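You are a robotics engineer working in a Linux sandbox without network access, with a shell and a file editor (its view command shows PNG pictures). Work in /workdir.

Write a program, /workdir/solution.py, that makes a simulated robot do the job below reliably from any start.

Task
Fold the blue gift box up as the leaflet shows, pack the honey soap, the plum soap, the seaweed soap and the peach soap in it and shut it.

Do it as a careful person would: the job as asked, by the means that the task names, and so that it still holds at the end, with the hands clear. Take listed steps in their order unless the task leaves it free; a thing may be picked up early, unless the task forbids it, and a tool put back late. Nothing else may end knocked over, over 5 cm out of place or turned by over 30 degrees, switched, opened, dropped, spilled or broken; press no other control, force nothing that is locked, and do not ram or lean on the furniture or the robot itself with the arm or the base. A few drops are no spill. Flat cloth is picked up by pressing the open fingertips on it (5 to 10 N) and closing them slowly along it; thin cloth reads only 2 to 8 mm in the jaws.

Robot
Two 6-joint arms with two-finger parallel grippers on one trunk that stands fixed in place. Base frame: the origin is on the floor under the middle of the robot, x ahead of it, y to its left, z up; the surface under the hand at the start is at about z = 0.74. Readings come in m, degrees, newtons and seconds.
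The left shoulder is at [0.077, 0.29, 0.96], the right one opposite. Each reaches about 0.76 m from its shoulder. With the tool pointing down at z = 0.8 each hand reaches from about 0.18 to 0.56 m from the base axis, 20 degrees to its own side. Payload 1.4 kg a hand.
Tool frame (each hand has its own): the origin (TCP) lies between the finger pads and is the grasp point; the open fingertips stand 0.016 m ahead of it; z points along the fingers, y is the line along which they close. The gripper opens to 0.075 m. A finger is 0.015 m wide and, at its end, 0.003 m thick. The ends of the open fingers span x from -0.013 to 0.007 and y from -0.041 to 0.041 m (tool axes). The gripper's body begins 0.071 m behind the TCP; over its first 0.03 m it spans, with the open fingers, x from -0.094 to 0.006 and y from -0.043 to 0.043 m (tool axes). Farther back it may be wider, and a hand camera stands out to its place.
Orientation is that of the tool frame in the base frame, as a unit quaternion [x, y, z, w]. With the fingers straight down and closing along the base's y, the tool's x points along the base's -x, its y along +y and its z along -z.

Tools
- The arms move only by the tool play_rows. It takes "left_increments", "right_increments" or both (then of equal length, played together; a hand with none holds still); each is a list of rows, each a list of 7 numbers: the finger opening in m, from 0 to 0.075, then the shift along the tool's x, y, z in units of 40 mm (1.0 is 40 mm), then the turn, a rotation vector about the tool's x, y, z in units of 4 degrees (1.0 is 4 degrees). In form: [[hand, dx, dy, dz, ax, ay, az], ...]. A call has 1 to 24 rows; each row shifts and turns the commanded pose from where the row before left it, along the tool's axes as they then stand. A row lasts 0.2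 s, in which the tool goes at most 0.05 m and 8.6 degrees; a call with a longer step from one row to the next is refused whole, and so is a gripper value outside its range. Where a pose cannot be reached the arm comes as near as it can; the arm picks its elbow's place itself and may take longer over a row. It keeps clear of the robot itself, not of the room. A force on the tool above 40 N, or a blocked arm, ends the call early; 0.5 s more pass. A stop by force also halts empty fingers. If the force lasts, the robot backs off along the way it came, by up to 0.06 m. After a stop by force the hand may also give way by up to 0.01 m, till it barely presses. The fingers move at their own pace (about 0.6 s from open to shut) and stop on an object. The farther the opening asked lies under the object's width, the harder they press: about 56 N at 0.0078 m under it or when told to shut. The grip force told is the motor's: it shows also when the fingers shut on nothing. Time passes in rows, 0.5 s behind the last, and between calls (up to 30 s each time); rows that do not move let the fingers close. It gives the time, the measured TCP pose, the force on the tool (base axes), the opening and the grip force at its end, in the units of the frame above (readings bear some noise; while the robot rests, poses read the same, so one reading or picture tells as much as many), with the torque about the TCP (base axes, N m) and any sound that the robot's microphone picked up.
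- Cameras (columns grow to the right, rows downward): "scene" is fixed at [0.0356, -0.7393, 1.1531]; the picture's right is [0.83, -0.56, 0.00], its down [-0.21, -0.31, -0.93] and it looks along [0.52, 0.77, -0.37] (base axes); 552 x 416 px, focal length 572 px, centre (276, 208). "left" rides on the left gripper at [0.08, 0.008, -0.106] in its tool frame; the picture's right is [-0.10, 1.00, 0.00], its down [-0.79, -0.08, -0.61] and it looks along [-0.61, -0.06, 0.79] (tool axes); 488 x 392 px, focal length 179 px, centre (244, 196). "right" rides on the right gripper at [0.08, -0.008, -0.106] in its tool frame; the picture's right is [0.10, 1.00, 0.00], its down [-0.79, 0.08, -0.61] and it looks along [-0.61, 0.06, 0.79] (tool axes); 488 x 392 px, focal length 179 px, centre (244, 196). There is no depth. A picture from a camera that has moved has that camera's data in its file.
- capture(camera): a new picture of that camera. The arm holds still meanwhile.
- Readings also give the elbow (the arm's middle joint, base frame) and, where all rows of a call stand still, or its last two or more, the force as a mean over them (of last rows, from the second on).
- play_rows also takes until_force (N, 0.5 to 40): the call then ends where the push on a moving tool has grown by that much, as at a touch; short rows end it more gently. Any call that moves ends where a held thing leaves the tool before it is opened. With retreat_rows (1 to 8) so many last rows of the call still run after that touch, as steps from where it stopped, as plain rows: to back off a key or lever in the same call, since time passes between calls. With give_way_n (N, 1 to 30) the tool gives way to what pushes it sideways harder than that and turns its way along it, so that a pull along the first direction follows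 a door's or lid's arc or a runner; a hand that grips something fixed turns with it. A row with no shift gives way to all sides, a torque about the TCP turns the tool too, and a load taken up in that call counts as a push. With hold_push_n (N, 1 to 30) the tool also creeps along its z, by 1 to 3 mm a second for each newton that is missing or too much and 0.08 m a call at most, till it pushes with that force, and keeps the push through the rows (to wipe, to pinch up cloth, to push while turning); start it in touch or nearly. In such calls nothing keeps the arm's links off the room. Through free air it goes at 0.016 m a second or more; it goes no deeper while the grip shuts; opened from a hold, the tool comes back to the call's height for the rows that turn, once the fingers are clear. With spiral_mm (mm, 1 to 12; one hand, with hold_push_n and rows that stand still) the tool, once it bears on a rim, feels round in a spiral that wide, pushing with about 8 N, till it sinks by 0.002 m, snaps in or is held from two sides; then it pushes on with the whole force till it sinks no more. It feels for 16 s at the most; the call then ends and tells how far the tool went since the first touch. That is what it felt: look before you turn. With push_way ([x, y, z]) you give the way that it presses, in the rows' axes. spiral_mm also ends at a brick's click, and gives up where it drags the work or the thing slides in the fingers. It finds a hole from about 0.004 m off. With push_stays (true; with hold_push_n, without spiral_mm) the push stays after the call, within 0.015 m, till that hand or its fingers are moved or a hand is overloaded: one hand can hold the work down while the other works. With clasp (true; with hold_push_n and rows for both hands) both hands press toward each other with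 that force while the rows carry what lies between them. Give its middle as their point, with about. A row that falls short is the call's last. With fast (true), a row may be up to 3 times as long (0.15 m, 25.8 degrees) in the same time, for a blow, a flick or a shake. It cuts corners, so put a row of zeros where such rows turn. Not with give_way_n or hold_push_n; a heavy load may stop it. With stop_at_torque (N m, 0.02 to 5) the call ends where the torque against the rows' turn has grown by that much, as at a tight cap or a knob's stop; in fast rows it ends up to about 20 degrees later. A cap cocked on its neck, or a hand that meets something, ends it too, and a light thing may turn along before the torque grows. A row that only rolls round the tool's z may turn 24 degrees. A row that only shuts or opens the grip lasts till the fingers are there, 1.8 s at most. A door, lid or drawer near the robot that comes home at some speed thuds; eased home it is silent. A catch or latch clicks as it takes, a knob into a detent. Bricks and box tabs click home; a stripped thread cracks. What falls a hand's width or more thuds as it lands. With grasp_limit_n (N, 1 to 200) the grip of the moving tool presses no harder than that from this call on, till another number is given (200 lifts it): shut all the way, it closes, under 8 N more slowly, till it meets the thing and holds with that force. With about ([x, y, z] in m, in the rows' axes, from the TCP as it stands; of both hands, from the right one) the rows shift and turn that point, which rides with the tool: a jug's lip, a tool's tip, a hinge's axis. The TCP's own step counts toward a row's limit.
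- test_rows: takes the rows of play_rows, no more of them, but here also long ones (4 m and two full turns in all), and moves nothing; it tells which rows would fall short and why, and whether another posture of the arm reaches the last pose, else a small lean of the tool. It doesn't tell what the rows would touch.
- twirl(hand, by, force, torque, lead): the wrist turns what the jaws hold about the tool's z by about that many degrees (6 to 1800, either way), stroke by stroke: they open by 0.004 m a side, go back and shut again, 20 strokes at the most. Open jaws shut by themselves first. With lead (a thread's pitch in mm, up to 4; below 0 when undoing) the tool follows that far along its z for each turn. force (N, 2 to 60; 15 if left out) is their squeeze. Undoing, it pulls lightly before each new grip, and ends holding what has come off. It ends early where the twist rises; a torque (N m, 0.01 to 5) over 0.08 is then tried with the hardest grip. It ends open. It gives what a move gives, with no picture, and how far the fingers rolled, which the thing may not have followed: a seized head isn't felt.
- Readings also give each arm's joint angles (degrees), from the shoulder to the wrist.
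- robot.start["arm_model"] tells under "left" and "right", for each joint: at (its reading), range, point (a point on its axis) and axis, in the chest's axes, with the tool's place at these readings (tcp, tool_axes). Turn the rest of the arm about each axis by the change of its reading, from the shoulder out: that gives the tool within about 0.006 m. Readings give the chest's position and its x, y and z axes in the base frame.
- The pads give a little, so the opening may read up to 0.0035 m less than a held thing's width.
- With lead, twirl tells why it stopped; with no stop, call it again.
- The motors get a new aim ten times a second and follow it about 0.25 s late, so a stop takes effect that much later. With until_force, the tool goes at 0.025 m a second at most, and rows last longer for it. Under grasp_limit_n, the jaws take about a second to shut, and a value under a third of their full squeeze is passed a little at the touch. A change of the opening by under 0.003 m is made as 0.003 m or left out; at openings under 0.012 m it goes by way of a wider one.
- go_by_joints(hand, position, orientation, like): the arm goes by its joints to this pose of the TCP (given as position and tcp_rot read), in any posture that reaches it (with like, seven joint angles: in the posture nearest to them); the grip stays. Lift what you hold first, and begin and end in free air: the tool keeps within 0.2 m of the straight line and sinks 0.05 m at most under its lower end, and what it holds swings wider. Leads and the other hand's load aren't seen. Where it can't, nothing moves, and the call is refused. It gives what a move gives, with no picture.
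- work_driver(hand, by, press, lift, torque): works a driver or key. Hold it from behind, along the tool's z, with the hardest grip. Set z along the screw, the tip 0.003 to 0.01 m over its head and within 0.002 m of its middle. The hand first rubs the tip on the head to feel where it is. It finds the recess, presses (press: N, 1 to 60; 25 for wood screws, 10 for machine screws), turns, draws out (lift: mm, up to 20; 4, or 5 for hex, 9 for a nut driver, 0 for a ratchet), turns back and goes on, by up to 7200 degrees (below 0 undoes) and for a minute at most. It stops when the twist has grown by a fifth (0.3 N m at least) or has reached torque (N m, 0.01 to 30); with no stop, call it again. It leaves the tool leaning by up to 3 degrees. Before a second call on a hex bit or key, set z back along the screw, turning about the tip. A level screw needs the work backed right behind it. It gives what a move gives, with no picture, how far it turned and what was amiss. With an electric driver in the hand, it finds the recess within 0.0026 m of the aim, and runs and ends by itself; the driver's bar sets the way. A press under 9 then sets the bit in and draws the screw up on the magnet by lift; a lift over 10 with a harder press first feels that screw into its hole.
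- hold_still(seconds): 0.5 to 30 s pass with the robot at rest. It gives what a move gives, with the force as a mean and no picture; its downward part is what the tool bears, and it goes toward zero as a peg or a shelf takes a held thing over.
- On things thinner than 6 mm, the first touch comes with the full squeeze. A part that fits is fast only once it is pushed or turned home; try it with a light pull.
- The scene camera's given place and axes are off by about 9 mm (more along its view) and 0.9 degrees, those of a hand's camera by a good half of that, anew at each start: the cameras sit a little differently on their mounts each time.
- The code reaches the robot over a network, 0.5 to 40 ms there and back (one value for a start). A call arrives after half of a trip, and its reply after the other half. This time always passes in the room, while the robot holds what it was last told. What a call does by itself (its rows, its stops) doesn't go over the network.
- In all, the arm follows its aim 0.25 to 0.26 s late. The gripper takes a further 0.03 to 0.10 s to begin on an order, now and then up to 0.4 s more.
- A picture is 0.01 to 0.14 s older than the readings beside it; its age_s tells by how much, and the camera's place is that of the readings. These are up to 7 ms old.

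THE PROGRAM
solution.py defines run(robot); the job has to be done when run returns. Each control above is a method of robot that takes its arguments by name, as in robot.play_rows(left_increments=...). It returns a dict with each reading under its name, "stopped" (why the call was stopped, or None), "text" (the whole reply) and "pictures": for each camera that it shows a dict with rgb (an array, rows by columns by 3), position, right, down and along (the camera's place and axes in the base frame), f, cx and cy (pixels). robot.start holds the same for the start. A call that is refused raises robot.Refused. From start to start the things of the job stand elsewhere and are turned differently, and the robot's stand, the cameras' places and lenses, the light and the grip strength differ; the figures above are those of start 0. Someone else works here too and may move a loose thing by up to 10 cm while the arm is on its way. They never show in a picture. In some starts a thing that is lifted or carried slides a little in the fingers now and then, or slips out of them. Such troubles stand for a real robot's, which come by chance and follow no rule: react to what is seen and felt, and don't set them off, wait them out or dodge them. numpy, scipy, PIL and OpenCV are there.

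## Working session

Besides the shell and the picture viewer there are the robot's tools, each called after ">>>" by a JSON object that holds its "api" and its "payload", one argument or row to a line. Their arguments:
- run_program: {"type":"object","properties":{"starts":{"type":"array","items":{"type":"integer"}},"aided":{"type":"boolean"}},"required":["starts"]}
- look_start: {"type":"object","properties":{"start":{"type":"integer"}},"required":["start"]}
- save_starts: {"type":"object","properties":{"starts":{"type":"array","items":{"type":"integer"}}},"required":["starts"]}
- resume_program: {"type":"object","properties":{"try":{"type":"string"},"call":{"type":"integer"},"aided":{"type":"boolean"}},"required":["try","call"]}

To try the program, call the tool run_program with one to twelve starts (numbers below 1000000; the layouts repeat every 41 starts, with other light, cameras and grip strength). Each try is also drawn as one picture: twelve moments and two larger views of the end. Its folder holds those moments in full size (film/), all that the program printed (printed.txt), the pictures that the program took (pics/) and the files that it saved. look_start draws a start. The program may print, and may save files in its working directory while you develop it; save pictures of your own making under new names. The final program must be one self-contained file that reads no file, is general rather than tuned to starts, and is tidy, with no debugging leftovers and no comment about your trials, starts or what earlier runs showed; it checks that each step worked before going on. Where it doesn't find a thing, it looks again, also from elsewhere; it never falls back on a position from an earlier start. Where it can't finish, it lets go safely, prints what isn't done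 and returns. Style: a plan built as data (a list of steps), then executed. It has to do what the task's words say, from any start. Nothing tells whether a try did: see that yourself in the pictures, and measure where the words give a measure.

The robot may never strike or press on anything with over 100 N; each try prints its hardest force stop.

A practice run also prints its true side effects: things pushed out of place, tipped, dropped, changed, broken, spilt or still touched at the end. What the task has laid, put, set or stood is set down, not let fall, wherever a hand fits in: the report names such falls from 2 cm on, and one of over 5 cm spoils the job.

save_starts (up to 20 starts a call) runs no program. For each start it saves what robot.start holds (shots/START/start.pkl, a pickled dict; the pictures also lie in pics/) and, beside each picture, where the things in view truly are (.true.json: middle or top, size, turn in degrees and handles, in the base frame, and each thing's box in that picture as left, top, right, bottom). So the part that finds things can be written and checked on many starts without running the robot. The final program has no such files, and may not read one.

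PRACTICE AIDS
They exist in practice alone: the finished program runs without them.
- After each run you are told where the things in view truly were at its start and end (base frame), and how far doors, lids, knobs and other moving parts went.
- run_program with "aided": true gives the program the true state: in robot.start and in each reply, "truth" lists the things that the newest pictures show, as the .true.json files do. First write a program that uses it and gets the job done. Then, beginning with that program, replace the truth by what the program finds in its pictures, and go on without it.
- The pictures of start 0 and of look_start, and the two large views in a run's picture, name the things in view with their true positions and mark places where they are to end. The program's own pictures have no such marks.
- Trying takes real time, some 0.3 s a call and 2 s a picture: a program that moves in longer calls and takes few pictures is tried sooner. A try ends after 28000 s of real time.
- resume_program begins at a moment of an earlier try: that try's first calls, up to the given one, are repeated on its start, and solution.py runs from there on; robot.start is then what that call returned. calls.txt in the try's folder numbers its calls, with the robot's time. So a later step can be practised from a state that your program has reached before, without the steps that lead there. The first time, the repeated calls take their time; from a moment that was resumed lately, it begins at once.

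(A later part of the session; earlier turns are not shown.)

```bash
cd /workdir; sed -n 420,760p dev/steps.py
```

```text
def pry_wing(job):
    if job.sight['right wing'] > AJAR or job.sight['back'] > 14:
        return
    job.move('right', job.way('right', (0.12, 0.2, 0.1), lean(0, 20)))
    press(job, 'left', (0.18, 0.03), lean(38, 20, 20), 20, side=(0, -4))
    pry(job, 'right', 'right wing', vec(0.188, 0.0878, 0), 0.048)
    back_off(job, 'left')


def raise_back(job):
    """Takes the lifted wing between the fingers and swings lid and back wall up by it, so that they stay ajar."""
    hand, hinge, rest = 'right', DEPTH * FORWARD, job.sight['back'] * (job.sight['back'] > 5)
    R = rx(-50) @ lean(0, np.interp(job.sight.box[0], (0.34, 0.39), (2, 11)))

    def hold(angle, grip=0.0, y=0.103, z=0.013):
        p = hinge + ry(-angle) @ (0.116, y, z)
        return job.way(hand, p, ry(-0.9 * angle) @ R, grip, vec(0.002, grip / 2, 0.016))

    if rest > 14:
        return
    press(job, 'left', (-0.01, 0.06), lean(38, 5, 30))
    job.keep_hold('left')
    wide = np.interp(job.sight['right wing'], (30, 50), (0.05, 0.07))
    job.move(hand, [hold(rest, wide, y, z) for y, z in ((0.2, 0.07), (0.185, 0.012), (0.17, 0.005))])
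    job.move(hand, [hold(rest, wide, 0.125, 0.004)] + [hold(rest, grip) for grip in np.arange(wide, 0.005, -0.01)], step=0.012)
    job.pinch(hand, hold(rest), 30)
    job.move(hand, [hold(angle) for angle in (*range(10, 71, 10), 55, 40, 26)], turn=6)
    job.move(hand, [hold(26, 0.025)] * 3 + [hold(26, 0.025, 0.165, 0.06)])
    park(job, hand)
    job.look({'back': (24, 0, 50), 'lid': (0, -15, 30), 'right wing': (30, 0, 90)})
    job.expect('back', 14, 45)


def hold_base(job):
    if job.holding('left'):
        return
    press(job, 'left', (-0.03, 0.07), lean(30, 20, 90), 20)
    job.keep_hold('left')


def pinch_front(job):
    """Pressing the raised back wall down tips the front up. It is taken there and bent, so that it stays ajar."""
    hand, tilt, R = 'right', job.sight['back'], lean(22, 12, 10)
    out, pitch = (np.interp(job.sight.box[0], (0.335, 0.38), ends) for ends in ((35, 20), (24, 38)))

    def hold(tilt, angle, grip, back=0.0, down=0):
        crease = vec(DEPTH - 2 * DEPTH * cos(tilt), 0.066, 2 * DEPTH * sin(tilt))
        p = crease + (0.04 + back) * vec(-cos(angle), 0, sin(angle))
        return job.way(hand, p, lean(out, min(pitch, 90 - angle), 90), grip, vec(0, 0, 0), -down * UP)

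    if job.sight['front'] > 28:
        return
    back_off(job, 'left', 0.05)
    job.move('left', [job.way('left', (0.1, 0.05, 0.1), R), job.way('left', (0.125, 0.03, 0.07), R)])
    job.move('left', [swing(job, 'left', vec(DEPTH, 0.03, 0), -FORWARD, a, 0.075, R) for a in (tilt + 11, 15, 2)]
             + [job.way('left', (0.131, 0.03, CARD), R, push=-14 * UP)], step=0.008)
    job.move(hand, [job.way(hand, (-0.06, 0.15, 0.15), lean(out, 15, 70), 0.07), hold(tilt, 62, 0.07, 0.055),
                    hold(tilt, 52, 0.07, 0.02), hold(tilt, 52, 0.07)], step=0.02)
    job.pinch(hand, hold(tilt, 52, 0), 60)
    back_off(job, 'left', 0.05, 0.08)
    job.move(hand, [hold(tilt / 2, 70, 0), hold(0, 92, 0, down=3), hold(0, 55, 0, down=3)], step=0.008, turn=5)
    job.look({'front': (55,), 'back': (tilt, 0, 50), 'lid': (job.sight['lid'],)}, moved=0.015)
    hold_base(job)
    now = job.rig.way[hand].but(grip=0.03)
    job.move(hand, [now] * 3 + [hold(0, 60, 0.03, 0.07), job.way(hand, (-0.02, 0.2, 0.13), lean(25, 10, 65))])
    job.look({'front': (45, 0, 90)}, moved=0.005)
    job.expect('front', 28, 70)


def fold_back(job):
    hand = 'right'

    def arc(points, force, step=0.012):
        job.move(hand, [swing(job, hand, vec(DEPTH, 0.072, 0), -FORWARD, a, r, lean(50, np.interp(a, (10, 70), (5, -6))), 0, force)
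                        for a, r in points], step=step)

    job.move(hand, [job.way(hand, p, lean(50, 5)) for p in ((0.11, 0.2, 0.09), (0.135, 0.17, 0.015), (0.135, 0.13, 0.012))])
    arc(((20, 0.08), (40, 0.078), (60, 0.076), (80, 0.07), (95, 0.06), (110, 0.052), (122, 0.048), (135, 0.046)), 3)
    arc([(a, 0.05) for a in (120, 108)], 0)
    bear(job, 'left', 2)
    arc([(a, 0.055) for a in range(95, 49, -15)], 0)
    job.move(hand, job.way(hand, (0.1, 0.2, 0.07), lean(50, 0)))
    back_off(job, 'left', 0.06, 0.03)
    park(job, *HANDS)
    job.look({'back': (70, 20, 100), 'lid': (-8, -15, 50), 'front': (job.sight['front'], 20, 90), 'right wing': (job.sight['right wing'], 0, 90)})
    job.expect('back', 50, 95)


def fold_front(job):
    hand, crease = 'right', vec(-DEPTH, 0.05, 0)

    def edge(a):
        return job.way(hand, crease + 0.06 * vec(-cos(a), 0, sin(a)) + vec(-0.003, 0, -0.014), lean(27, 13, 90), push=1.5 * FORWARD)

    def face(a, force=0):
        return swing(job, hand, crease, FORWARD, a, 0.048, lean(27, np.interp(a, (90, 130), (13, 8)), 90), 0, force)

    park(job, hand)
    press(job, 'left', (0.04, 0.064), lean(33, 5, 90), 20)
    job.move(hand, [job.way(hand, p, lean(27, 13, 90)) for p in ((-0.11, 0.1, 0.1), (-0.128, 0.05, 0.07), (-0.125, 0.05, 0.018))])
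    job.move(hand, [edge(a) for a in (35, 55, 70)] + [face(a, 3) for a in (85, 100, 115, 130)] + [face(145, 6), face(160, 14)], step=0.012)
    job.move(hand, face(172, 24), step=0.012)
    job.move(hand, [face(a) for a in (150, 130, 115)], step=0.012, newton=5)
    bear(job, 'left', 3)
    job.move(hand, [face(a) for a in range(100, 69, -15)], step=0.012)
    job.move(hand, [job.way(hand, p, lean(27, 13, 90)) for p in ((-0.085, 0.05, 0.05), (-0.1, 0.09, 0.09))])
    back_off(job, 'left', 0.04, 0.07)
    park(job, *HANDS)
    job.look({'front': (90, 40, 120), 'left front ear': (-39, -70, 20), 'right front ear': (-39, -70, 20), 'back': (job.sight['back'],)})
    job.expect('front', 78, 105)


def wall_axes(wall, angle):
    """A long wall's crease, the way up it, and its inward normal."""
    s = 1 if wall == 'back' else -1
    return s * DEPTH * FORWARD, s * cos(angle) * FORWARD + sin(angle) * UP, -s * sin(angle) * FORWARD + cos(angle) * UP


def on_front(job, hand, angle, grip=0.0, back=0.0, force=0):
    crease, up, _ = wall_axes('front', angle)
    R = lean(42, 90 - angle, 90)
    return job.way(hand, crease - 0.054 * INWARD + 0.044 * up - back * R[:, 2], R, grip, vec(0, 0, 0), -force * up)


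def hold_front(job, hand, force=8):
    if job.holding(hand):
        return
    angle = job.sight['front']
    job.move(hand, [on_front(job, hand, angle, 0.035, back) for back in (0.09, 0.05)])
    job.move(hand, on_front(job, hand, angle, 0.035), step=0.012)
    job.pinch(hand, on_front(job, hand, angle), 15)
    job.move(hand, on_front(job, hand, angle, force=force))
    job.keep_hold(hand)


def release(job, hand):
    now = job.rig.way[hand].but(push=(0, 0, 0))
    job.move(hand, [now] + [now.but(grip=0.025)] * 2, newton=6)
    back_off(job, hand, 0.06, 0.02)
    park(job, hand)
    job.look()


EAR_LEANS = {'front': ((30, 90, 170), (32, 32, 30), (23, 10, -6), (90, 90, 90)),
             'back': ((0, 60, 120, 170), (51, 48, 30, 28), (-3, 17, 25, 30), (0, 10, 30, 35))}


def fold_ear(job, hand, wall):
    holder, ear = OTHER[hand], '%s %s ear' % (hand, wall)
    rest, (knots, *turns) = job.sight[wall], EAR_LEANS[wall]

    def slant(a):
        return np.interp(a, (-30, -8), (89, 77)) if wall == 'front' else np.interp(a, (100, 176), (rest, 42))

    def at(a, force=0):
        crease, up, normal = wall_axes(wall, slant(a))
        crease = crease - 0.0935 * INWARD + np.interp(a, (-50, 0), (0.034, 0.026)) * up
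        radius = 0.031 / cos(a) if a < 30 else 0.036
        return swing(job, hand, crease, INWARD, a, radius, lean(*(np.interp(a, knots, t) for t in turns)), 0, force, normal=normal)

    first = -58 if wall == 'front' else -27
    start = at(first)
    above = 0.055 * UP if wall == 'front' else -0.05 * start.R[:, 2]
    job.move(hand, [start.but(above + 0.02 * UP), start.but(above), start])
    sweep = [a for a in (-45, -30, -19, -8, *range(15, 136, 20)) if a > first]
    ways = {hand: [at(a, 1) for a in sweep]}
    if wall == 'front':
        ways[holder] = [on_front(job, holder, slant(a), force=8) for a in sweep]
    job.rig.move(ways, step=0.01)
    job.move(hand, [at(a, 1.4) for a in (150, 165, 176)], step=0.01)
    job.move(hand, [at(a) for a in range(150, 74, -15)], step=0.015)
    back_off(job, hand, 0.06, 0.05)
    if wall == 'front':
        job.move(holder, on_front(job, holder, 90, force=8), turn=5)
        job.keep_hold(holder)
    park(job, hand)
    job.look({wall: (89,) if wall == 'front' else (min(rest, 50), 20, 90), 'lid': (job.sight['lid'],), ear: (90, -60, 130)})
    job.expect(ear, 72, 125)


def lid_hinge(wall):
    return vec(DEPTH + WALL * cos(wall), 0, WALL * sin(wall))


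def hold_ear(job, hand):
    """Takes a back ear and draws the back wall upright by it."""
    rest = job.sight['back']

    def at(wall, grip=0.0, back=0.0, push=(0, 0, 0), out=0, ear=90):
        (crease, up, normal), turn = wall_axes('back', wall), rz(ear - 90)
        R = turn @ lean(out, wall - rest - 3 + 250 * back)
        return job.way(hand, crease - 0.0935 * INWARD + 0.04 * up + 0.034 * turn @ normal - back * R[:, 2], R, grip, vec(0, 0, 0), push)

    if job.holding(hand):
        return
    job.move(hand, [at(rest, 0.035, back) for back in (0.08, 0.045)])
    job.move(hand, at(rest, 0.035), step=0.012)
    job.pinch(hand, at(rest), 45)
    job.move(hand, [at(a, push=(-1, 0, -2)) for a in np.linspace(rest, 92, 6)] + [at(92, push=(-1, 0, -13), out=-3, ear=83)],
             step=0.008, turn=5)
    job.look({'back': (90, 40, 110), 'lid': (job.sight['lid'],), hand + ' back ear': (90,)})
    job.expect('back', 82, 102)
    job.keep_hold(hand)


def flatten_wing(job, hand):
    rest, wing = job.sight['back'] + job.sight['lid'], hand + ' wing'

    def at(a, lid, force=0):
        slope, normal = vec(cos(lid), 0, sin(lid)), vec(-sin(lid), 0, cos(lid))
        R = lean(np.interp(a, (-50, 0), (42, 35)), np.interp(a, (-50, 0), (35, 25)), 60)
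        return swing(job, hand, lid_hinge(90) - 0.0878 * INWARD + 0.064 * slope, INWARD, a, 0.032, R, 0, -force, normal=normal)

    start = at(job.sight[wing] + 45, rest)
    job.move(hand, [start.but(-0.05 * start.R[:, 2] + 0.02 * UP), start])
    job.move(hand, [at(job.sight[wing], rest), at(0, rest - 8, 0.5), at(-25, rest - 16, 0.5), at(-48, rest - 24, 0.5)], step=0.01)
    job.move(hand, [at(-20, rest - 12), at(20, rest)], step=0.015)
    park(job, hand)
    job.look({'lid': (job.sight['lid'], -15, 40), wing: (-15, -50, 70)})
    job.expect(wing, -50, 8)


def roll_side(job, hand):
    """Lifts a side wall from below, and curls its inner wall over the ears with the opening fingers."""
    crease, R = vec(-0.012, WIDTH, 0), lean(52, 10)

    def jaws(fold, part=1.0):
        low, pitch, x = (np.interp(fold, (50, 120), v) for v in ((0.044, 0.026), (25, 36), (-0.012, 0.005)))
        y, z = 0.004 + 0.042 * sin(fold), 0.062 + 0.042 * cos(fold) - low
        grip = part * math.hypot(y, z)
        return job.way(hand, (x, WIDTH + 0.002, low), lean(math.degrees(math.atan2(z, y)), pitch), grip,
                       vec(0.002, grip / 2, 0.016), np.interp(fold, (70, 112), (1, 3)) * INWARD - np.interp(fold, (50, 90), (0, 2)) * UP)

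    job.move(hand, [job.way(hand, (-0.012, y, z), R) for y, z in ((0.2, 0.12), (0.24, 0.09), (0.24, 0.02), (0.235, 0.009))], step=0.02)
    job.move(hand, [job.way(hand, (-0.012, y, 0.008), R, push=1.5 * INWARD) for y in (0.19, 0.15)]
             + [swing(job, hand, crease, INWARD, a, 0.044, lean(np.interp(a, (20, 80), (52, 70)), 10 + a / 6), 0, 1.3)
                for a in (15, 35, 55, 75, 86)], step=0.012)
    job.move(hand, [jaws(28, part) for part in np.linspace(0.1, 1, 8)], squeeze=45)
    job.move(hand, [jaws(a) for a in range(32, 113, 4)])
    job.look({hand + ' outer': (88,), hand + ' top': (17,), hand + ' inner': (108,)}, moved=0.005)


def on_ridge(job, hand, out, force, grip, gap=0.003, lift=0.0):
    """The palm on a side wall's ridge, that far from the outer finger."""
    return job.way(hand, (-0.026, WIDTH - 0.0025, 0.064 + lift), rx(-out) @ lean(0, 47), grip, vec(0.007, grip / 2 - gap, -0.06),
                   force * (sin(max(out, 0) / 2) * INWARD - UP))


def meet_ridge(job, hand):
    """Sets the palm on the curled wall's ridge, while the outer finger keeps the wall upright."""
    above, on = (on_ridge(job, hand, 24, force, 0.044, 0.026, lift) for force, lift in ((0, 0.006), (5, 0)))
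    job.move(hand, [above.but(push=sideways(job, hand, -3.5)), on], step=0.005, turn=4)
    if job.rig.opening(hand) > 0.048:
        raise Trouble('the %s wall has sprung open' % hand)


def seat_side(job, hand):
    """Bears on the wall's ridge, closes the wall, and eases its foot over the slots till the tabs click."""
    def palm(*args):
        return on_ridge(job, hand, *args)

    job.rig.clicks = 0
    job.move(hand, [palm(24 - k, 22, min(0.044, 0.049 - 0.0025 * k), 0.026) for k in range(7)], squeeze=25)
    job.move(hand, [palm(18, 0, 0.034, 0.026, 0.004), palm(8, 0, 0.024, 0.011, 0.005), palm(0, 0, 0.013, 0.006, 0.005)]
             + [palm(0, 0, 0, 0, 0.005)] * 4, newton=5, turn=4)
    if not 0.004 < job.rig.opening(hand) < 0.02:
        raise Trouble('the %s wall is not doubled between the fingers' % hand)
    for force in (23, 26, 20, 28, 23, 28):
        job.move(hand, [palm(0, 3, 0.012), palm(0, force, 0.012)])
        for out in (-6, -10, -14, -9, -4, 2):
            with suppress(FellShort):
                job.move(hand, palm(out, force, 0.012), turn=0.5)
            if job.rig.clicks >= 2:
                job.move(hand, [palm(out / 3, 3, 0.012), palm(0, 3, 0.012)], newton=5, turn=4)
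                for fold in ('outer', 'top', 'inner', 'front ear', 'back ear'):
                    job.sight[hand + ' ' + fold] = 90
                return
        job.move(hand, [palm(0, 0, 0.012, 0.003, 0.003)] + [palm(0, 0, 0, 0, 0.003)] * 3, newton=5)
    raise Trouble('the %s wall did not click' % hand)


def straddle_side(job, hand):
    way = on_ridge(job, hand, 0, 0, 0.025, 0.0125, 0.003)
    job.move(hand, way.but(0.02 * UP - 0.08 * way.R[:, 2]))
    job.move(hand, way, step=0.012)


def hold_side(job, hand):
    job.move(hand, [on_ridge(job, hand, 0, force, 0, 0) for force in (3, 3, 3, 12)], squeeze=20, newton=5)


# Packing
def find_soap(job, name):
    """Looks along both sides till the soap shows. Returns the hand for it, where the soaps lie there and the views."""
    hands = HANDS if list(SOAPS).index(name) % 2 == 0 else HANDS[::-1]
    for places in (BESIDE, ELSEWHERE):
        for hand in hands:
            soaps, views = look_for_soaps(job, hand, places)
            if name in soaps:
                return 'left' if soaps[name][1] > 0 else 'right', soaps, views
    raise Trouble('the %s soap is not to be seen' % name)


def in_box(job, soap):
    return soap is not None and (abs(job.local(vec(*soap[:2], BOARD))[:2]) < (DEPTH, WIDTH)).all()


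def pack(job, name):
    for _ in range(7):
        hand, soaps, views = find_soap(job, name)
        if in_box(job, soaps[name]):
            return job.slots.remove(min(job.slots, key=lambda y: abs(y - job.local(vec(*soaps[name][:2], BOARD))[1])))
        slot = (max if hand == 'left' else min)(job.slots)
        puts = [job.way(hand, (0.001, slot * SIDE[hand], CARD + 0.004), lean(out, 0, 90), at=PAD) for out in (5, 15, 25, -5, -15)]
        if best_grip(job, hand, name, soaps, puts)[0] < 4:
            set_aside(job, hand, name, soaps, views, needed_ground(job, False))
        elif (put := pick(job, hand, name, soaps, views, puts)) and stow(job, hand, name, put, vec(0.001, slot, CARD + 0.009)):
            return job.slots.remove(slot)
    raise Trouble('the %s soap could not be packed' % name)


def stow(job, hand, name, put, goal):
    """Carries a soap over the box's side, sees how it sits in the fingers and sets its middle down at goal. Tells whether it is in."""
    gates = [job.way(hand, (x, y, 0.09), lean(10, 0, 75), at=PAD) for x, y in ((-0.01, 0.25), (-0.015, 0.12))]
    off_lid = rot(job.sight.pose()[1] @ INWARD, np.interp(job.sight['lid'], (-15, -4), (4.5, 9))) @ put.R
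    job.move(hand, [*gates, put.but(0.075 * UP, R=off_lid)], step=0.025)
    if not holds_soap(job, hand):
        job.move(hand, gates[::-1])
        return False
    view = job.look(moved=0.005)[CAMERAS.index(hand)]
    origin, axes = job.sight.pose()
    p, R = job.rig.pose(hand)[:2]

    def held(x):
        return p + R @ (x[0], 0, x[1]), R @ ry(x[2]) @ put.R.T @ axes

    _, quality, x = SoapFinder([view], name).refine(held, PAD[[0, 2, 1]] - (0, 0.005, 0), (0.003, 0.003, 6))
    middle = vec(x[0], 0, x[1]) if quality > 0.3 else PAD - (0, 0, 0.005)
    lower(job, hand, Way(origin + axes @ goal, off_lid, at=middle))
```

```bash
cd /workdir; sed -n 760,1015p dev/steps.py; cat dev/devtail.py
```

```text
    lower(job, hand, Way(origin + axes @ goal, off_lid, at=middle))
    job.move(hand, job.way(hand, (-0.005, 0.02, 0.1), lean(12, 3, 90), 0.064))
    view = job.view(hand)
    job.move(hand, [gate.but(grip=0.064) for gate in gates[::-1]])
    return in_box(job, SoapFinder([view], name).lying(BOARD + CARD))


def lower(job, hand, put):
    """Sets a soap into the row. Where it lands on a neighbour, it feels for the gap and edges that one aside."""
    follow(job, hand, [put.but(0.05 * UP), put.but(0.024 * UP)])
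    aim = job.rig.way[hand].but(-0.024 * UP)
    for by in (0, -0.008, 0.007, 0.013, -0.014):
        beside = aim.but(sideways(job, hand, by))
        job.move(hand, [beside.but(0.024 * UP), beside.but(0.003 * UP)])
        if (job.rig.point(hand) - put.p)[2] < 0.012:
            break
        job.move(hand, beside.but(0.024 * UP))
    set_down(job, hand, aim, 0.064)


# Shutting
def square_up(job):
    """Slides the box by its front wall to where both hands reach the tuck."""
    hand, goal = 'left', WORKPLACE + 0.003 * FORWARD
    for _ in range(3):
        origin, axes = job.sight.pose()
        if abs(wrap(job.sight.box[2])) < 3.5 and np.linalg.norm(origin - goal) < 0.015:
            return
        hold_front(job, hand, 0)
        now = job.rig.way[hand]
        follow(job, hand, [now.but(p=goal + axes.T @ (now.p - origin), R=axes.T @ now.R)] * 2, step=0.006, turn=2)
        job.sight.box[:3] = *goal[:2], 0
        release(job, hand)


def lid_axes(lid):
    """The lid's crease, the way up the lid and its inward normal."""
    return vec(DEPTH, 0, WALL), vec(-sin(lid), 0, cos(lid)), vec(-cos(lid), 0, -sin(lid))


def on_tuck(job, hand, lid, tuck, grip=0.0, back=0.0, force=0):
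    crease, up, _ = lid_axes(lid)
    along = lid_axes(lid + tuck)[1]
    z, x = cos(32) * INWARD - sin(32) * along, -sin(32) * INWARD - cos(32) * along
    p = crease + 0.11 * up + 0.017 * along - 0.066 * INWARD + back * -INWARD
    return job.way(hand, p, np.array([x, np.cross(z, x), z]).T, grip, push=-force * up)


def hold_tuck(job, hand):
    """Takes the tuck from the side and bears down along the lid, so that the box stays where it is."""
    park(job, *HANDS)
    job.look({'lid': (job.sight['lid'], -15, 40), 'tuck': (job.sight['tuck'],)})
    lid = max(job.sight['lid'] + 3, -9)
    tuck = min(job.sight['tuck'], 72 - lid)
    grip = np.interp(tuck, (10, 45), (0.06, 0.03))
    job.move(hand, on_tuck(job, hand, lid, tuck, grip, 0.08))
    follow(job, hand, [on_tuck(job, hand, lid, tuck, grip, back) for back in (0.05, 0.025, 0)], most=0.02, step=0.015)
    job.pinch(hand, job.rig.way[hand], 40)
    job.move(hand, [on_tuck(job, hand, *angles, force=np.interp(angles[0], (10, 30), (5, 1))) for angles in np.linspace((lid, tuck), (-3, 0), 4)]
             + [on_tuck(job, hand, -3, 0, force=8)], turn=5)
    job.look({'lid': (-3, -15, 40), 'tuck': (0,)})


def fold_wing(job, hand):
    crease, up, normal = lid_axes(job.sight['lid'])

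    def edge(a, radius):
        return radius * (sin(a) * normal - cos(a) * INWARD)

    def at(a, force=0, gap=0.0):
        reach = edge(a, 0.031) if a > 45 else edge(a, 0.046) - edge(45, 0.015)
        onto = edge(max(a, 45) + 90, 1)
        R = rz(-np.interp(a, (45, 110, 170), (45, 68, 55))) @ lean(0, np.interp(a, (45, 110), (58, 70)))
        return job.way(hand, crease + 0.054 * up - 0.0878 * INWARD + reach - (0.004 + gap) * onto, R, push=force * onto)

    start = at(-14, gap=0.008)
    aside = start.but(sideways(job, hand, 0.035))
    job.move(hand, [aside.but(-0.06 * start.R[:, 2]), aside, start], step=0.02)
    job.move(hand, [at(a, 1.2 * (a > 0)) for a in (-5, 10, 25, 45, 60)] + [at(a, 1.6) for a in (80, 100, 120, 140)], step=0.01)
    job.move(hand, [at(160, 2.5), at(178, 4.5)], step=0.01)
    job.move(hand, [at(a) for a in (150, 125, 100, 75)] + [at(60, gap=0.02)], step=0.015)
    back_off(job, hand, 0.06, 0.02)
    job.look({'lid': (job.sight['lid'],), hand + ' wing': (89, -30, 100)})
    job.expect(hand + ' wing', 68, 125)


def off_tuck(job, hand, way):
    """The way off the tuck: the outer finger opens, so that the inner one passes clear of the wing's edge."""
    way = way.but(0.004 * SIDE[hand] * way.R[:, 1], push=(0, 0, 0), grip=0.014)
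    return [way] * 3 + [way.but(sideways(job, hand, by) - 0.035 * way.R[:, 2]) for by in (0, 0.05)]


def free_tuck(job, hand):
    bear(job, hand, 0)
    job.move(hand, off_tuck(job, hand, job.rig.way[hand]), step=0.015)
    park(job, hand)


def fold_tuck(job, hand):
    """Rolls the tuck over as far as the wrist goes."""
    def rolled(a):
        return [on_tuck(job, hand, -3, 40)] + off_tuck(job, hand, on_tuck(job, hand, -3, a))

    park(job, OTHER[hand])
    most = max((a for a in range(64, 91, 2) if job.rig.margin(hand, rolled(a)) > 2), default=64)
    job.move(hand, [on_tuck(job, hand, -3, a, force=5) for a in np.linspace(20, most, 4)] + [on_tuck(job, hand, -3, most, force=2)])
    job.look({'lid': (-3,), 'tuck': (most,)}, moved=0.005)
    job.expect('tuck', most - 15, most + 15)
    job.sight['tuck'] = most


WEDGE = 0.041


def astride(job, hand, lid, tuck=115, grip=WEDGE, down=0.0, press=0.0):
    """The front finger on the tuck, the rear finger behind the lid."""
    crease, up, normal = lid_axes(lid)
    _, along, inward = lid_axes(lid + tuck)
    p = crease + 0.11 * up + 0.037 * along - CARD * inward - 0.015 * INWARD
    return job.way(hand, p, lean(28, max(2, lid - 28), 90), grip, vec(0.007, -grip / 2, 0.018), press * normal - down * up)


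def take_tuck(job, hand):
    lid, tuck = job.sight['lid'], job.sight['tuck']
    start = astride(job, hand, lid, tuck, 0.055)
    job.move(hand, [start.but(sideways(job, hand, 0.13) + 0.045 * UP), start.but(0.025 * UP)], squeeze=200)
    follow(job, hand, [start.but(0.012 * UP), astride(job, hand, lid, tuck, 0.055, 2.4)], step=0.005)


WEDGING = [(-1, 89, 0.049, 2.3), (1, 99, 0.045, 2.5), (6, 107, WEDGE, 2.5), (14, 111, WEDGE, 2.5, 0.2), (22, 113, WEDGE, 2.5, 0.7),
           (28, 114, WEDGE, 2.4, 1.1), (33, 115, WEDGE, 1.9, 1.2), (40, 115, WEDGE, 1.2, 1.1)]


def wedge_lid(job, hand):
    """Folds the tuck on, till the jaws hold lid and tuck as a wedge that is sharp enough to pass the front wall."""
    follow(job, hand, [astride(job, hand, *stage) for stage in WEDGING], most=0.012, step=0.007)
    for narrower in (0.004, 0.008, None):
        job.look({'lid': (38, 15, 55), 'tuck': (112, 80, 135)}, moved=0.005)
        job.expect('lid', 26, 55)
        if job.sight['tuck'] > 107 or not narrower:
            break
        job.move(hand, [astride(job, hand, 40, grip=WEDGE - narrower, down=2, press=1)] * 2)
    job.expect('tuck', 107, 140)


def shut_lid(job, hand):
    """Leads the wedge into the box, lets it out of the jaws and presses the lid home with the rear finger."""
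    def on_top(lid, pitch, grip, press=0.0, lift=0.0):
        crease, up, normal = lid_axes(lid)
        p = crease + 0.076 * up - CARD * normal - 0.015 * INWARD + lift * UP
        return job.way(hand, p, lean(28, pitch, 90), grip, vec(0.002, grip / 2, 0.016), press * normal)

    for stage in ((48, 56), (63, 70)):
        ways = [astride(job, hand, lid, grip=job.rig.way[hand].grip, down=0.7, press=1) for lid in stage]
        follow(job, hand, ways, most=0.012, step=0.007)
        if (job.rig.point(hand) - ways[-1].p)[2] > 0.009:
            raise Trouble('the lid catches on the box')
    job.move(hand, [on_top(71, pitch, grip, 2) for pitch, grip in ((32, WEDGE), (22, 0.045), (12, 0.05), (8, 0.06))], step=0.005, turn=4)
    job.move(hand, [on_top(80, 8, 0.06, 2), on_top(90, 14, 0.06, 3), on_top(90, 14, 0.06, 5)], step=0.005)
    job.move(hand, [on_top(90, 14, 0.06), on_top(90, 14, 0.06, lift=0.08)], step=0.01)
    park(job, hand)
    job.look({'lid': (88, -12, 93), 'tuck': (90, 0, 121)}, enough=1)
    job.expect('lid', 81, 99)


# The plan
def let_go(job, hand):
    """Frees a hand and takes it aside. A soap goes back to where it was taken."""
    try:
        if holds_soap(job, hand):
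            now, take = job.rig.way[hand].but(push=(0, 0, 0)), job.taken[hand]
            job.move(hand, [now.but((BOARD + 0.09 - now.p[2]) * UP), take.but(0.09 * UP, grip=0)])
            set_down(job, hand, take.but(grip=0), take.grip)
        bear(job, hand, 0)
        job.move(hand, [job.rig.way[hand].but(grip=OPEN if job.rig.opening(hand) > 0.004 else 0.02)] * 3)
        back_off(job, hand, 0.06, 0.03)
    except Trouble as trouble:
        print('While letting go, %s.' % trouble)
    job.holds.pop(hand, None)
    try:
        now = job.rig.way[hand]
        job.move(hand, now.but(max(0, 0.1 - now.height()) * UP))
        park(job, hand)
        job.rig.regain(hand)
    except Trouble as trouble:
        print('While going aside, %s.' % trouble)


def review(job, *folds):
    """Renews the hold on the box, and finds anew where it is and how these folds stand."""
    for hand, (way, _) in job.holds.items():
        job.move(hand, way, step=0.008, turn=5)
    job.look({fold: (job.sight[fold], -60 if fold.endswith(('ear', 'wing')) else -12, 93 if fold == 'lid' else 121)
              for fold in folds}, moved=0.02, enough=1)


def side_wall(hand):
    return [hand + ' ' + part for part in ('outer', 'top', 'inner')]


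# What to do, its actions, and the actions that come first when it has to be tried again.
Step = namedtuple('Step', 'name actions again')
PLAN = [
    Step('find the blank', [(survey,)], []),
    Step('make room', [(make_room, 'left'), (make_room, 'right')], [(review,)]),
    Step('slide the blank into place', [(slide,)], [(review,)]),
    Step('lift the right inner wall', [(pry_side, 'right')], [(review, 'right inner'), (slide,)]),
    Step('lift the left inner wall', [(pry_side, 'left')], [(review, 'left inner'), (slide,)]),
    Step('lift the back wall', [(pry_wing,), (raise_back,)], [(review, 'back', 'lid', 'right wing')]),
    Step('lift the front wall', [(pinch_front,)], [(hold_base,), (review, 'back', 'lid', 'front')]),
    Step('fold the back wall up', [(fold_back,)], [(review, 'back', 'lid', 'front'), (hold_base,)]),
    Step('fold the front wall up', [(slide, False), (fold_front,)], [(review, 'back', 'front', 'left front ear', 'right front ear')]),
    Step('fold the right front ear in', [(hold_front, 'left'), (fold_ear, 'right', 'front')], [(review, 'front', 'right front ear')]),
    Step('fold the right back ear in', [(fold_ear, 'right', 'back')], [(review, 'back', 'right back ear'), (hold_front, 'left')]),
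    Step('fold the left front ear in', [(hold_front, 'right'), (release, 'left'), (fold_ear, 'left', 'front')],
         [(review, 'front', 'left front ear')]),
    Step('fold the left back ear in', [(fold_ear, 'left', 'back')], [(review, 'back', 'left back ear'), (hold_front, 'right')]),
    Step('draw the back wall upright', [(hold_ear, 'left'), (release, 'right'), (flatten_wing, 'right')],
         [(review, 'back', 'lid', 'right wing')]),
    Step('roll and lock the right wall', [(roll_side, 'right'), (meet_ridge, 'right'), (seat_side, 'right')],
         [(review, 'back', 'lid', *side_wall('right')), (hold_ear, 'left')]),
    Step('roll and lock the left wall',
         [(hold_side, 'right'), (release, 'left'), (roll_side, 'left'), (meet_ridge, 'left'), (release, 'right'), (seat_side, 'left')],
         [(review, 'lid', *side_wall('left')), (straddle_side, 'right')]),
    Step('let go of the box', [(release, 'left'), (square_up,)], [(review,)]),
    *(Step('pack the %s soap' % name, [(pack, name)], [(review,)]) for name in SOAPS),
    Step('fold the wings and the tuck, and shut the lid',
         [(square_up,), (hold_tuck, 'right'), (fold_wing, 'left'), (free_tuck, 'right'),
          (hold_tuck, 'left'), (fold_wing, 'right'), (fold_tuck, 'left'), (take_tuck, 'right'), (free_tuck, 'left'),
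          (wedge_lid, 'right'), (shut_lid, 'right')],
         [(review, 'lid', 'tuck', 'left wing', 'right wing')]),
]


def carry_out(job, step):
    """Tries a step, up to four times. Tells whether it worked. Between the tries, a hand that holds the box stays."""
    for spare, actions in zip((3, 2, 1, 0), [step.actions] + [step.again + step.actions] * 3):
        try:
            for action, *arguments in actions:
                action(job, *arguments)
            return True
        except Trouble as trouble:
            print('Trying to %s, %s.' % (step.name, trouble))
        for hand in sorted(HANDS, key=lambda hand: (job.holding(hand), hand not in job.rig.working)):
            if not (spare and job.holding(hand)):
                let_go(job, hand)
    return False


def run(robot):
    job = Job(robot)
    for done, step in enumerate(PLAN):
        if not carry_out(job, step):
            print('Not done: %s.' % '; '.join(step.name for step in PLAN[done:]))
            return
    print('The box is folded, packed and shut.')


# ---------------------------------------------------------------- development only
import builtins, zlib, pickle, base64, traceback, sys, time
np.set_printoptions(precision=4, suppress=True, linewidth=200)
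_LOG = open('log.txt', 'w')
def print(*a, **k): builtins.print(*a, file=_LOG, flush=True)
def fold_name(k): return k.replace(' wall top', ' top').replace(' wall', '').replace('lid wing', 'wing').replace('lid tuck', 'tuck').replace('tuck flap', 'tuck')
def short(k): return {'back': 'B', 'front': 'F', 'lid': 'L', 'tuck': 'T'}.get(k) or ''.join(w[0] for w in k.split())
class Proxy:
    def __init__(s, r, n): s._r = r; s.n = n; s.start = r.start; s.Refused = r.Refused; s.T = {}; s.note(r.start)
    def note(s, rep):
        for t in rep.get('truth', []) or []: s.T[fold_name(t['name'].replace('blue gift ', '').replace('box ', ''))] = {**t, 'n': s.n}
        for l in rep['text'].split('\n'):
            if not l.startswith(('t:', 'left_', 'right_', 'chest', 'taken', 'left joints allow', 'right joints allow', 'every row', 'stops so far')): print('   NOTE', s.n, l[:150])
    def __getattr__(s, k):
        def call(**a):
            rep = getattr(s._r, k)(**a); s.n += 1; s.note(rep); return rep
        return call
def truth_folds(r, fresh=3): return {k: t['now'] for k, t in r.T.items() if 'now' in t and t['n'] > r.n - fresh}
def plain(o):
    if isinstance(o, Way): return ('Way', plain(vars(o)))
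    if isinstance(o, dict): return {k: plain(v) for k, v in o.items()}
    if isinstance(o, np.ndarray): return ('arr', o.tolist())
    if isinstance(o, (list, tuple)): return (type(o).__name__, [plain(v) for v in o])
    if isinstance(o, np.generic): return o.item()
    return o
def unplain(o):
    if isinstance(o, dict): return {k: unplain(v) for k, v in o.items()}
    if isinstance(o, tuple): return Way(**unplain(o[1])) if o[0] == 'Way' else np.array(o[1]) if o[0] == 'arr' else {'list': list, 'tuple': tuple}[o[0]](unplain(v) for v in o[1])
    return o
def push_of(self, hand):
    """The force of the tool, from how far its joints trail their aim."""
    arm, q = self.arm[hand], self.joints(hand)
    a, A, points, axes = arm.forward(q)
    (p, R), (told_p, told_R) = self.reading(hand), self.told[hand]
    lag = np.radians(arm.inverse(a + told_p - p, told_R @ R.T @ A, q)[0] - q)
    weight = vec(1, 1, 1, 4, 4, 4)
    levers = np.cross(axes, a + A @ self.way[hand].at - points)
    return np.linalg.lstsq(levers * weight[:, None], weight * JOINT_STIFFNESS * lag, rcond=None)[0]
def caller():
    f = sys._getframe(2)
    while f.f_code.co_name in ('move', 'arc', 'clicked', '<genexpr>', 'pinch', 'logged_move', 'logged_look'): f = f.f_back
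    return '%s:%d' % (f.f_code.co_name, f.f_lineno)
def readings(rep): return {a: b for a, b in rep.items() if a not in ('pictures', 'truth', 'arm_model', 'text')}
def instrument(job, r):
    rig, move, look, view = job.rig, job.rig.move, job.look, job.view; rec = dict(views={}, looks=[], model=r.start['arm_model'])
    def save(): pickle.dump(plain(rec), open('looks.pkl', 'wb'))
    def logged_move(ways, **k):
        n = max(len(w) if isinstance(w, list) else 1 for w in ways.values())
        if job.k in WATCH and SPLIT and n > 1 and not all(isinstance(w, list) and w[0] is w[-1] for w in ways.values()):
            for i in range(n): logged_move({h: w[min(i, len(w) - 1)] if isinstance(w, list) else w for h, w in ways.items()}, **k)
            return
        try: move(ways, **k)
        finally:
            who, seen = caller(), ''
            if job.k in WATCH and r.T:
                old = rec.get('old', {}); cams = (CAM or 'scene').split(','); [r.capture(camera=c) for c in cams]; b = r.T['box']
                seen = ' '.join('%s=%.1f' % (short(a), v) for a, v in truth_folds(r, len(cams)).items() if abs(v - old.get(a, 0)) > 0.7) + ' box %s %s %s' % (b['centre'][:2], b['yaw'] + 90, b['tilt'] or ''); rec['old'] = {**old, **{a: v for a, v in truth_folds(r, len(cams)).items() if abs(v - old.get(a, 0)) > 0.7}}
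            print('  m#%d' % r.n, who, *['%s %s e%s F%s g%.1f/%.1f' % (h[0], (job.local(rig.way[h].p) * 1000).round().astype(int), ((rig.point(h) - rig.way[h].p) * 1000).round().astype(int), push_of(rig, h).round().astype(int), rig.opening(h) * 1000, rig.last[h + '_gripper_force']) for h in ways], seen)
    def logged_view(camera):
        v = view(camera); pic = rig.last['pictures'][camera]; cv2.imwrite('v%d.png' % r.n, pic['rgb'][..., ::-1], [cv2.IMWRITE_PNG_COMPRESSION, 1])
        rec['views'][r.n] = dict(camera=camera, last=readings(rig.last), pic={k: x for k, x in pic.items() if k != 'rgb'}, errors=dict(job.sight.errors), T=dict(r.T), k=job.k); return v
    def logged_look(folds=(), **k):
        S = job.sight; before = S.box.copy(); t0 = time.process_time(); views = None
        try: views = look(folds, **k); return views
        finally:
            T = truth_folds(r); rec['looks'].append(dict(n=r.n, k=job.k, who=caller(), before=before, after=S.box.copy(), folds=dict(folds), options=k, truth=T, box=r.T.get('box'))); save()
            bad = {a: v for a, v in T.items() if a in FOLDS and abs(S[a] - v) > 5}; e = ''
            if r.T:
                b = r.T['box']; d = S.box[:3] - (*b['centre'][:2], b['yaw'] + 90); d[2] = wrap(d[2]); e = '%s%s' % ((d * (1000, 1000, 1)).round(1), ' TILT %s' % b['tilt'] if b['tilt'] else '')
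            c = S.support(views).sum(1) if views else (1, 0)
            print('  L#%d t%.0f' % (r.n, rig.last['t']), caller(), '(%.0f %.0f %.1f)' % (*S.box[:2] * 1000, wrap(S.box[2])), e, 'q%.2f/%d' % (c[1] / max(c[0], 1), c[0]), *['%s=%.0f' % (short(a), S[a]) for a in dict(folds)], *['!%s %.0f/%.0f' % (short(a), S[a], v) for a, v in bad.items()])
            if HELP:
                for a, v in bad.items():
                    if abs(S[a] - v) > 9: S[a] = v
    rig.move, job.look, job.view = logged_move, logged_look, logged_view
    return save
def run(robot):
    st = min(map(unplain, pickle.loads(zlib.decompress(base64.b64decode(STATE)))), key=lambda st: abs(st['last']['t'] - robot.start['t']) + 100 * sum(np.linalg.norm(vec(*st['last'][h + '_position']) - robot.start[h + '_position']) for h in HANDS)) if STATE else None
    r = Proxy(robot, st['n'] if st else 0)
    if st: r.start = {**st['last'], 'arm_model': st['model'], 'pictures': {}}; r.T = st['T']
    job = Job(r); g = job.rig; states = {}; first = 0
    if st:
        g.told, g.way, g.q = st['rig']; g.wanted = {h: (*g.told[h], g.way[h]) for h in HANDS}; vars(job).update(st['job']); vars(job.sight).update(st['sight']); first = st['k'] if FIRST is None else FIRST
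        for h in HANDS: g.arm[h].errors = job.sight.errors[h][6:]
    save = instrument(job, r)
    class Stop(BaseException): pass
    skipping = [first > 0]
    def wrapped(k, action, again=False):
        def call(job, *args):
            if skipping[0] and k < first: return
            skipping[0] = False; job.k = k
            if not again and k not in states:
                states[k] = plain(dict(n=r.n, k=k, last={**readings(g.last), 'text': ''}, model=r.start['arm_model'], T=r.T, rig=(g.told, g.way, g.q), sight=vars(job.sight), job={a: b for a, b in vars(job).items() if a not in ('rig', 'sight', 'look', 'view')}))
                pickle.dump(states, open('states.pkl', 'wb')); save()
            if k >= STOP: raise Stop
            print('STEP', k, '+' * again + action.__name__, *args, '#%d' % r.n)
            try: action(job, *args)
            except Exception as e:
                print('FAILED', repr(e), ''.join(traceback.format_exc().splitlines(True)[1:-1]) if not isinstance(e, Trouble) else [(f.name, f.lineno) for f in traceback.extract_tb(e.__traceback__)[1:-1]][:2])
                if not isinstance(e, Trouble): raise Stop
                if r.T or not RETRY:
                    for c in CAMERAS: job.view(c)
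                    print('  END #%d' % r.n, ' '.join('%s=%.0f' % (short(a), v) for a, v in truth_folds(r).items() if abs(v) > 1), r.T and [r.T['box'][a] for a in ('centre', 'yaw', 'tilt')]); save()
                if RETRY: raise
                raise Stop
            if k in FORCE: FORCE.remove(k); raise Trouble('forced')
            if action is survey: print('  far %.3f' % job.far, *[job.sight.errors[h][6:].round(1) for h in HANDS])
            if action is pack and r.T:
                t, b = r.T[args[0] + ' soap'], r.T['box']; print('  soap', ((vec(*t['centre']) - vec(*b['centre'][:2], BOARD)) @ rz(b['yaw'] + 90) * 1000).round(), wrap(2 * (t['yaw'] - b['yaw'] - 90)) / 2, t['tilt'])
        return call
    k = 0
    try:
        for step in PLAN:
            dev = Step(step.name, [(wrapped(k + i, a[0]), *a[1:]) for i, a in enumerate(step.actions)], [(wrapped(k, a[0], True), *a[1:]) for a in step.again]); k += len(step.actions)
            if not carry_out(job, dev): print('GAVE UP', step.name); break
        else: print('DONE all t%.0f #%d' % (g.last['t'], r.n))
    except Stop: print('DONE', job.k, 't%.0f' % g.last['t'])
    save()
```

```bash
cd /workdir; echo "

PLAN[2].actions[0] = (slide,)" >> dev/x_drag.py; python dev/mk.py 114_start37 3 stop=4 parts=core,model,vision,steps,x_drag retry=0; ls runs/113_start32; cat runs/113_start32/printed.txt; ls runs/113_start32/pics | tail -40; tail -30 runs/113_start32/calls.txt
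```

```text
resume 114_start37 call 69
calls.txt
film
film.png
pics
printed.txt
solution.py
Trying to fold the wings and the tuck, and shut the lid, the lid stands at 75 degrees.
Trying to fold the wings and the tuck, and shut the lid, the right hand cannot reach [ 0.356 -0.177  0.859].
Trying to fold the wings and the tuck, and shut the lid, the right hand cannot reach [ 0.356 -0.177  0.859].
Trying to fold the wings and the tuck, and shut the lid, the right hand cannot reach [ 0.356 -0.177  0.859].
Not done: fold the wings and the tuck, and shut the lid.
539_right.json
539_right.png
540_scene.json
540_scene.png
551_left.json
551_left.png
552_right.json
552_right.png
553_scene.json
553_scene.png
555_left.json
555_left.png
556_right.json
556_right.png
557_scene.json
557_scene.png
568_left.json
568_left.png
569_right.json
569_right.png
570_scene.json
570_scene.png
572_left.json
572_left.png
573_right.json
573_right.png
574_scene.json
574_scene.png
585_left.json
585_left.png
586_right.json
586_right.png
587_scene.json
587_scene.png
589_left.json
589_left.png
590_right.json
590_right.png
591_scene.json
591_scene.png
537 830.3 s capture
538 830.4 s capture
539 830.4 s capture
540 831.6 s play_rows
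541 832.9 s play_rows
542 834.2 s play_rows
543 834.9 s play_rows
544 837.3 s play_rows
545 838.0 s play_rows
546 839.3 s play_rows
547 840.6 s play_rows
548 841.3 s play_rows
549 843.3 s play_rows
550 843.3 s capture
551 843.3 s capture
552 843.3 s capture
553 853.7 s play_rows
554 853.7 s capture
555 853.8 s capture
556 853.8 s capture
557 855.0 s play_rows
558 856.3 s play_rows
559 857.6 s play_rows
560 858.3 s play_rows
561 860.4 s play_rows
562 861.1 s play_rows
563 862.5 s play_rows
564 863.8 s play_rows
565 864.5 s play_rows
566 866.4 s play_rows
```

>>> {"api": "resume_program", "payload": {
  "try": "114_start37",
  "call": 69,
  "aided": true
}}

```text
start 37: the program ran to its end; ended at 225 s after 132 calls; force stops 0; side effects: none; picture: runs/116_start37/film.png
truly, at the start (base frame, m): blue gift box middle [0.411, 0.054, 0.75], turned 6.0 degrees; honey soap middle [0.225, 0.357, 0.758], turned -22.0 degrees; blue gift box inside top [0.411, 0.058, 0.751], turned 6.0 degrees; plum soap middle [0.493, -0.205, 0.758], turned 55.0 degrees; seaweed soap middle [0.396, 0.416, 0.758], turned -74.0 degrees; peach soap middle [0.513, -0.126, 0.758], turned 140.0 degrees; blue gift box left lid wing middle [0.285, 0.215, 0.75], turned to 0.0 degrees (shut 90.0, open 0.0); blue gift box lid middle [0.395, 0.224, 0.75], turned to 0.0 degrees (shut 90.0, open 0.0); blue gift box back wall middle [0.403, 0.14, 0.75], turned to -0.0 degrees (shut 90.0, open 0.0); blue gift box left back ear middle [0.285, 0.127, 0.75], turned to 0.0 degrees (shut 90.0, open 0.0); blue gift box tuck flap middle [0.387, 0.306, 0.75], turned to 0.0 degrees (shut 90.0, open 0.0); gift box work board middle [0.428, 0.14, 0.744], turned -90.0 degrees; blue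 gift box left outer wall middle [0.286, 0.042, 0.75], turned to -0.0 degrees (shut 90.0, open 0.0); blue gift box right lid wing middle [0.504, 0.236, 0.75], turned to 0.0 degrees (shut 90.0, open 0.0); blue gift box left wall top middle [0.253, 0.039, 0.75], turned to -0.0 degrees (shut 90.0, open 0.0); blue gift box right back ear middle [0.52, 0.15, 0.75], turned to 0.0 degrees (shut 90.0, open 0.0)
truly, at the end (base frame, m): blue gift box middle [0.415, 0.059, 0.75], turned -6.0 degrees; honey soap middle [0.225, 0.357, 0.758], turned -22.0 degrees; blue gift box inside top [0.415, 0.063, 0.751], turned -6.0 degrees; plum soap middle [0.438, -0.349, 0.749], turned 70.0 degrees; seaweed soap middle [0.396, 0.416, 0.758], turned -74.0 degrees; peach soap middle [0.527, -0.322, 0.749], turned -180.0 degrees; blue gift box front wall middle [0.406, -0.026, 0.75], turned to 0.0 degrees (shut 90.0, open 0.0); blue gift box lid middle [0.433, 0.229, 0.75], turned to 0.0 degrees (shut 90.0, open 0.0); blue gift box tuck flap middle [0.442, 0.31, 0.75], turned to 0.1 degrees (shut 90.0, open 0.0); blue gift box left lid wing middle [0.324, 0.242, 0.75], turned to 0.0 degrees (shut 90.0, open 0.0); blue gift box right front ear middle [0.523, -0.038, 0.75], turned to 0.1 degrees (shut 90.0, open 0.0); blue gift box back wall middle [0.424, 0.144, 0.75], turned to -0.0 degrees (shut 90.0, open 0.0); gift box work board middle [0.428, 0.14, 0.744], turned -90.0 degrees; blue gift box left front ear middle [0.289, -0.012, 0.75], turned to 0.1 degrees (shut 90.0, open 0.0); blue gift box left back ear middle [0.307, 0.155, 0.75], turned to 0.1 degrees (shut 90.0, open 0.0); blue gift box right lid wing middle [0.543, 0.218, 0.75], turned to 0.1 degrees (shut 90.0, open 0.0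)
truly, parts that move: blue gift box left lid wing turns from 90 (shut) to 0 (open) degrees: 0 at the start, -0.1 to 0.1 on the way, 0 at the end; blue gift box lid turns from 90 (shut) to 0 (open) degrees: 0 at the start, 0 to 0.1 on the way, 0 at the end; blue gift box back wall turns from 90 (shut) to 0 (open) degrees: -0 at the start, -0.1 to -0 on the way, -0 at the end; blue gift box left back ear turns from 90 (shut) to 0 (open) degrees: 0 at the start, 0 to 0.1 on the way, 0.1 at the end; blue gift box tuck flap turns from 90 (shut) to 0 (open) degrees: 0 at the start, 0 to 0.1 on the way, 0.1 at the end; blue gift box left outer wall turns from 90 (shut) to 0 (open) degrees: -0 at the start, -0 to -0 on the way, 0 at the end; blue gift box right lid wing turns from 90 (shut) to 0 (open) degrees: 0 at the start, 0 to 0.1 on the way, 0.1 at the end; blue gift box left wall top turns from 90 (shut) to 0 (open) degrees: -0 at the start, -0 to -0 on the way, 0 at the end
```

```bash
cd /workdir; ls runs/113_start32/pics | grep png | tail -40 | head -24; sed -n 495,540p runs/113_start32/calls.txt | awk '{printf "%s:%s:%s ", $1,$2,substr($4,1,1)}'
```

```text
475_scene.png
481_left.png
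482_right.png
483_scene.png
488_left.png
489_right.png
490_scene.png
497_left.png
498_right.png
499_scene.png
505_left.png
506_right.png
507_scene.png
510_left.png
511_right.png
512_scene.png
527_left.png
528_right.png
529_scene.png
538_left.png
539_right.png
540_scene.png
551_left.png
552_right.png
495:764.7:p 496:765.8:p 497:766.7:p 498:767.6:p 499:770.7:p 500:772.6:p 501:775.1:p 502:778.7:p 503:778.7:c 504:778.7:c 505:778.7:c 506:783.8:p 507:785.5:p 508:786.9:p 509:787.6:p 510:789.5:p 511:790.2:p 512:791.5:p 513:792.8:p 514:793.5:p 515:795.7:p 516:795.7:c 517:795.7:c 518:795.7:c 519:806.6:p 520:806.6:c 521:806.6:c 522:806.6:c 523:807.9:p 524:809.2:p 525:810.5:p 526:811.2:p 527:813.4:p 528:814.1:p 529:815.6:p 530:816.9:p 531:817.6:p 532:819.6:p 533:819.6:c 534:819.6:c 535:819.6:c 536:830.3:p 537:830.3:c 538:830.4:c 539:830.4:c 540:831.6:p 
```

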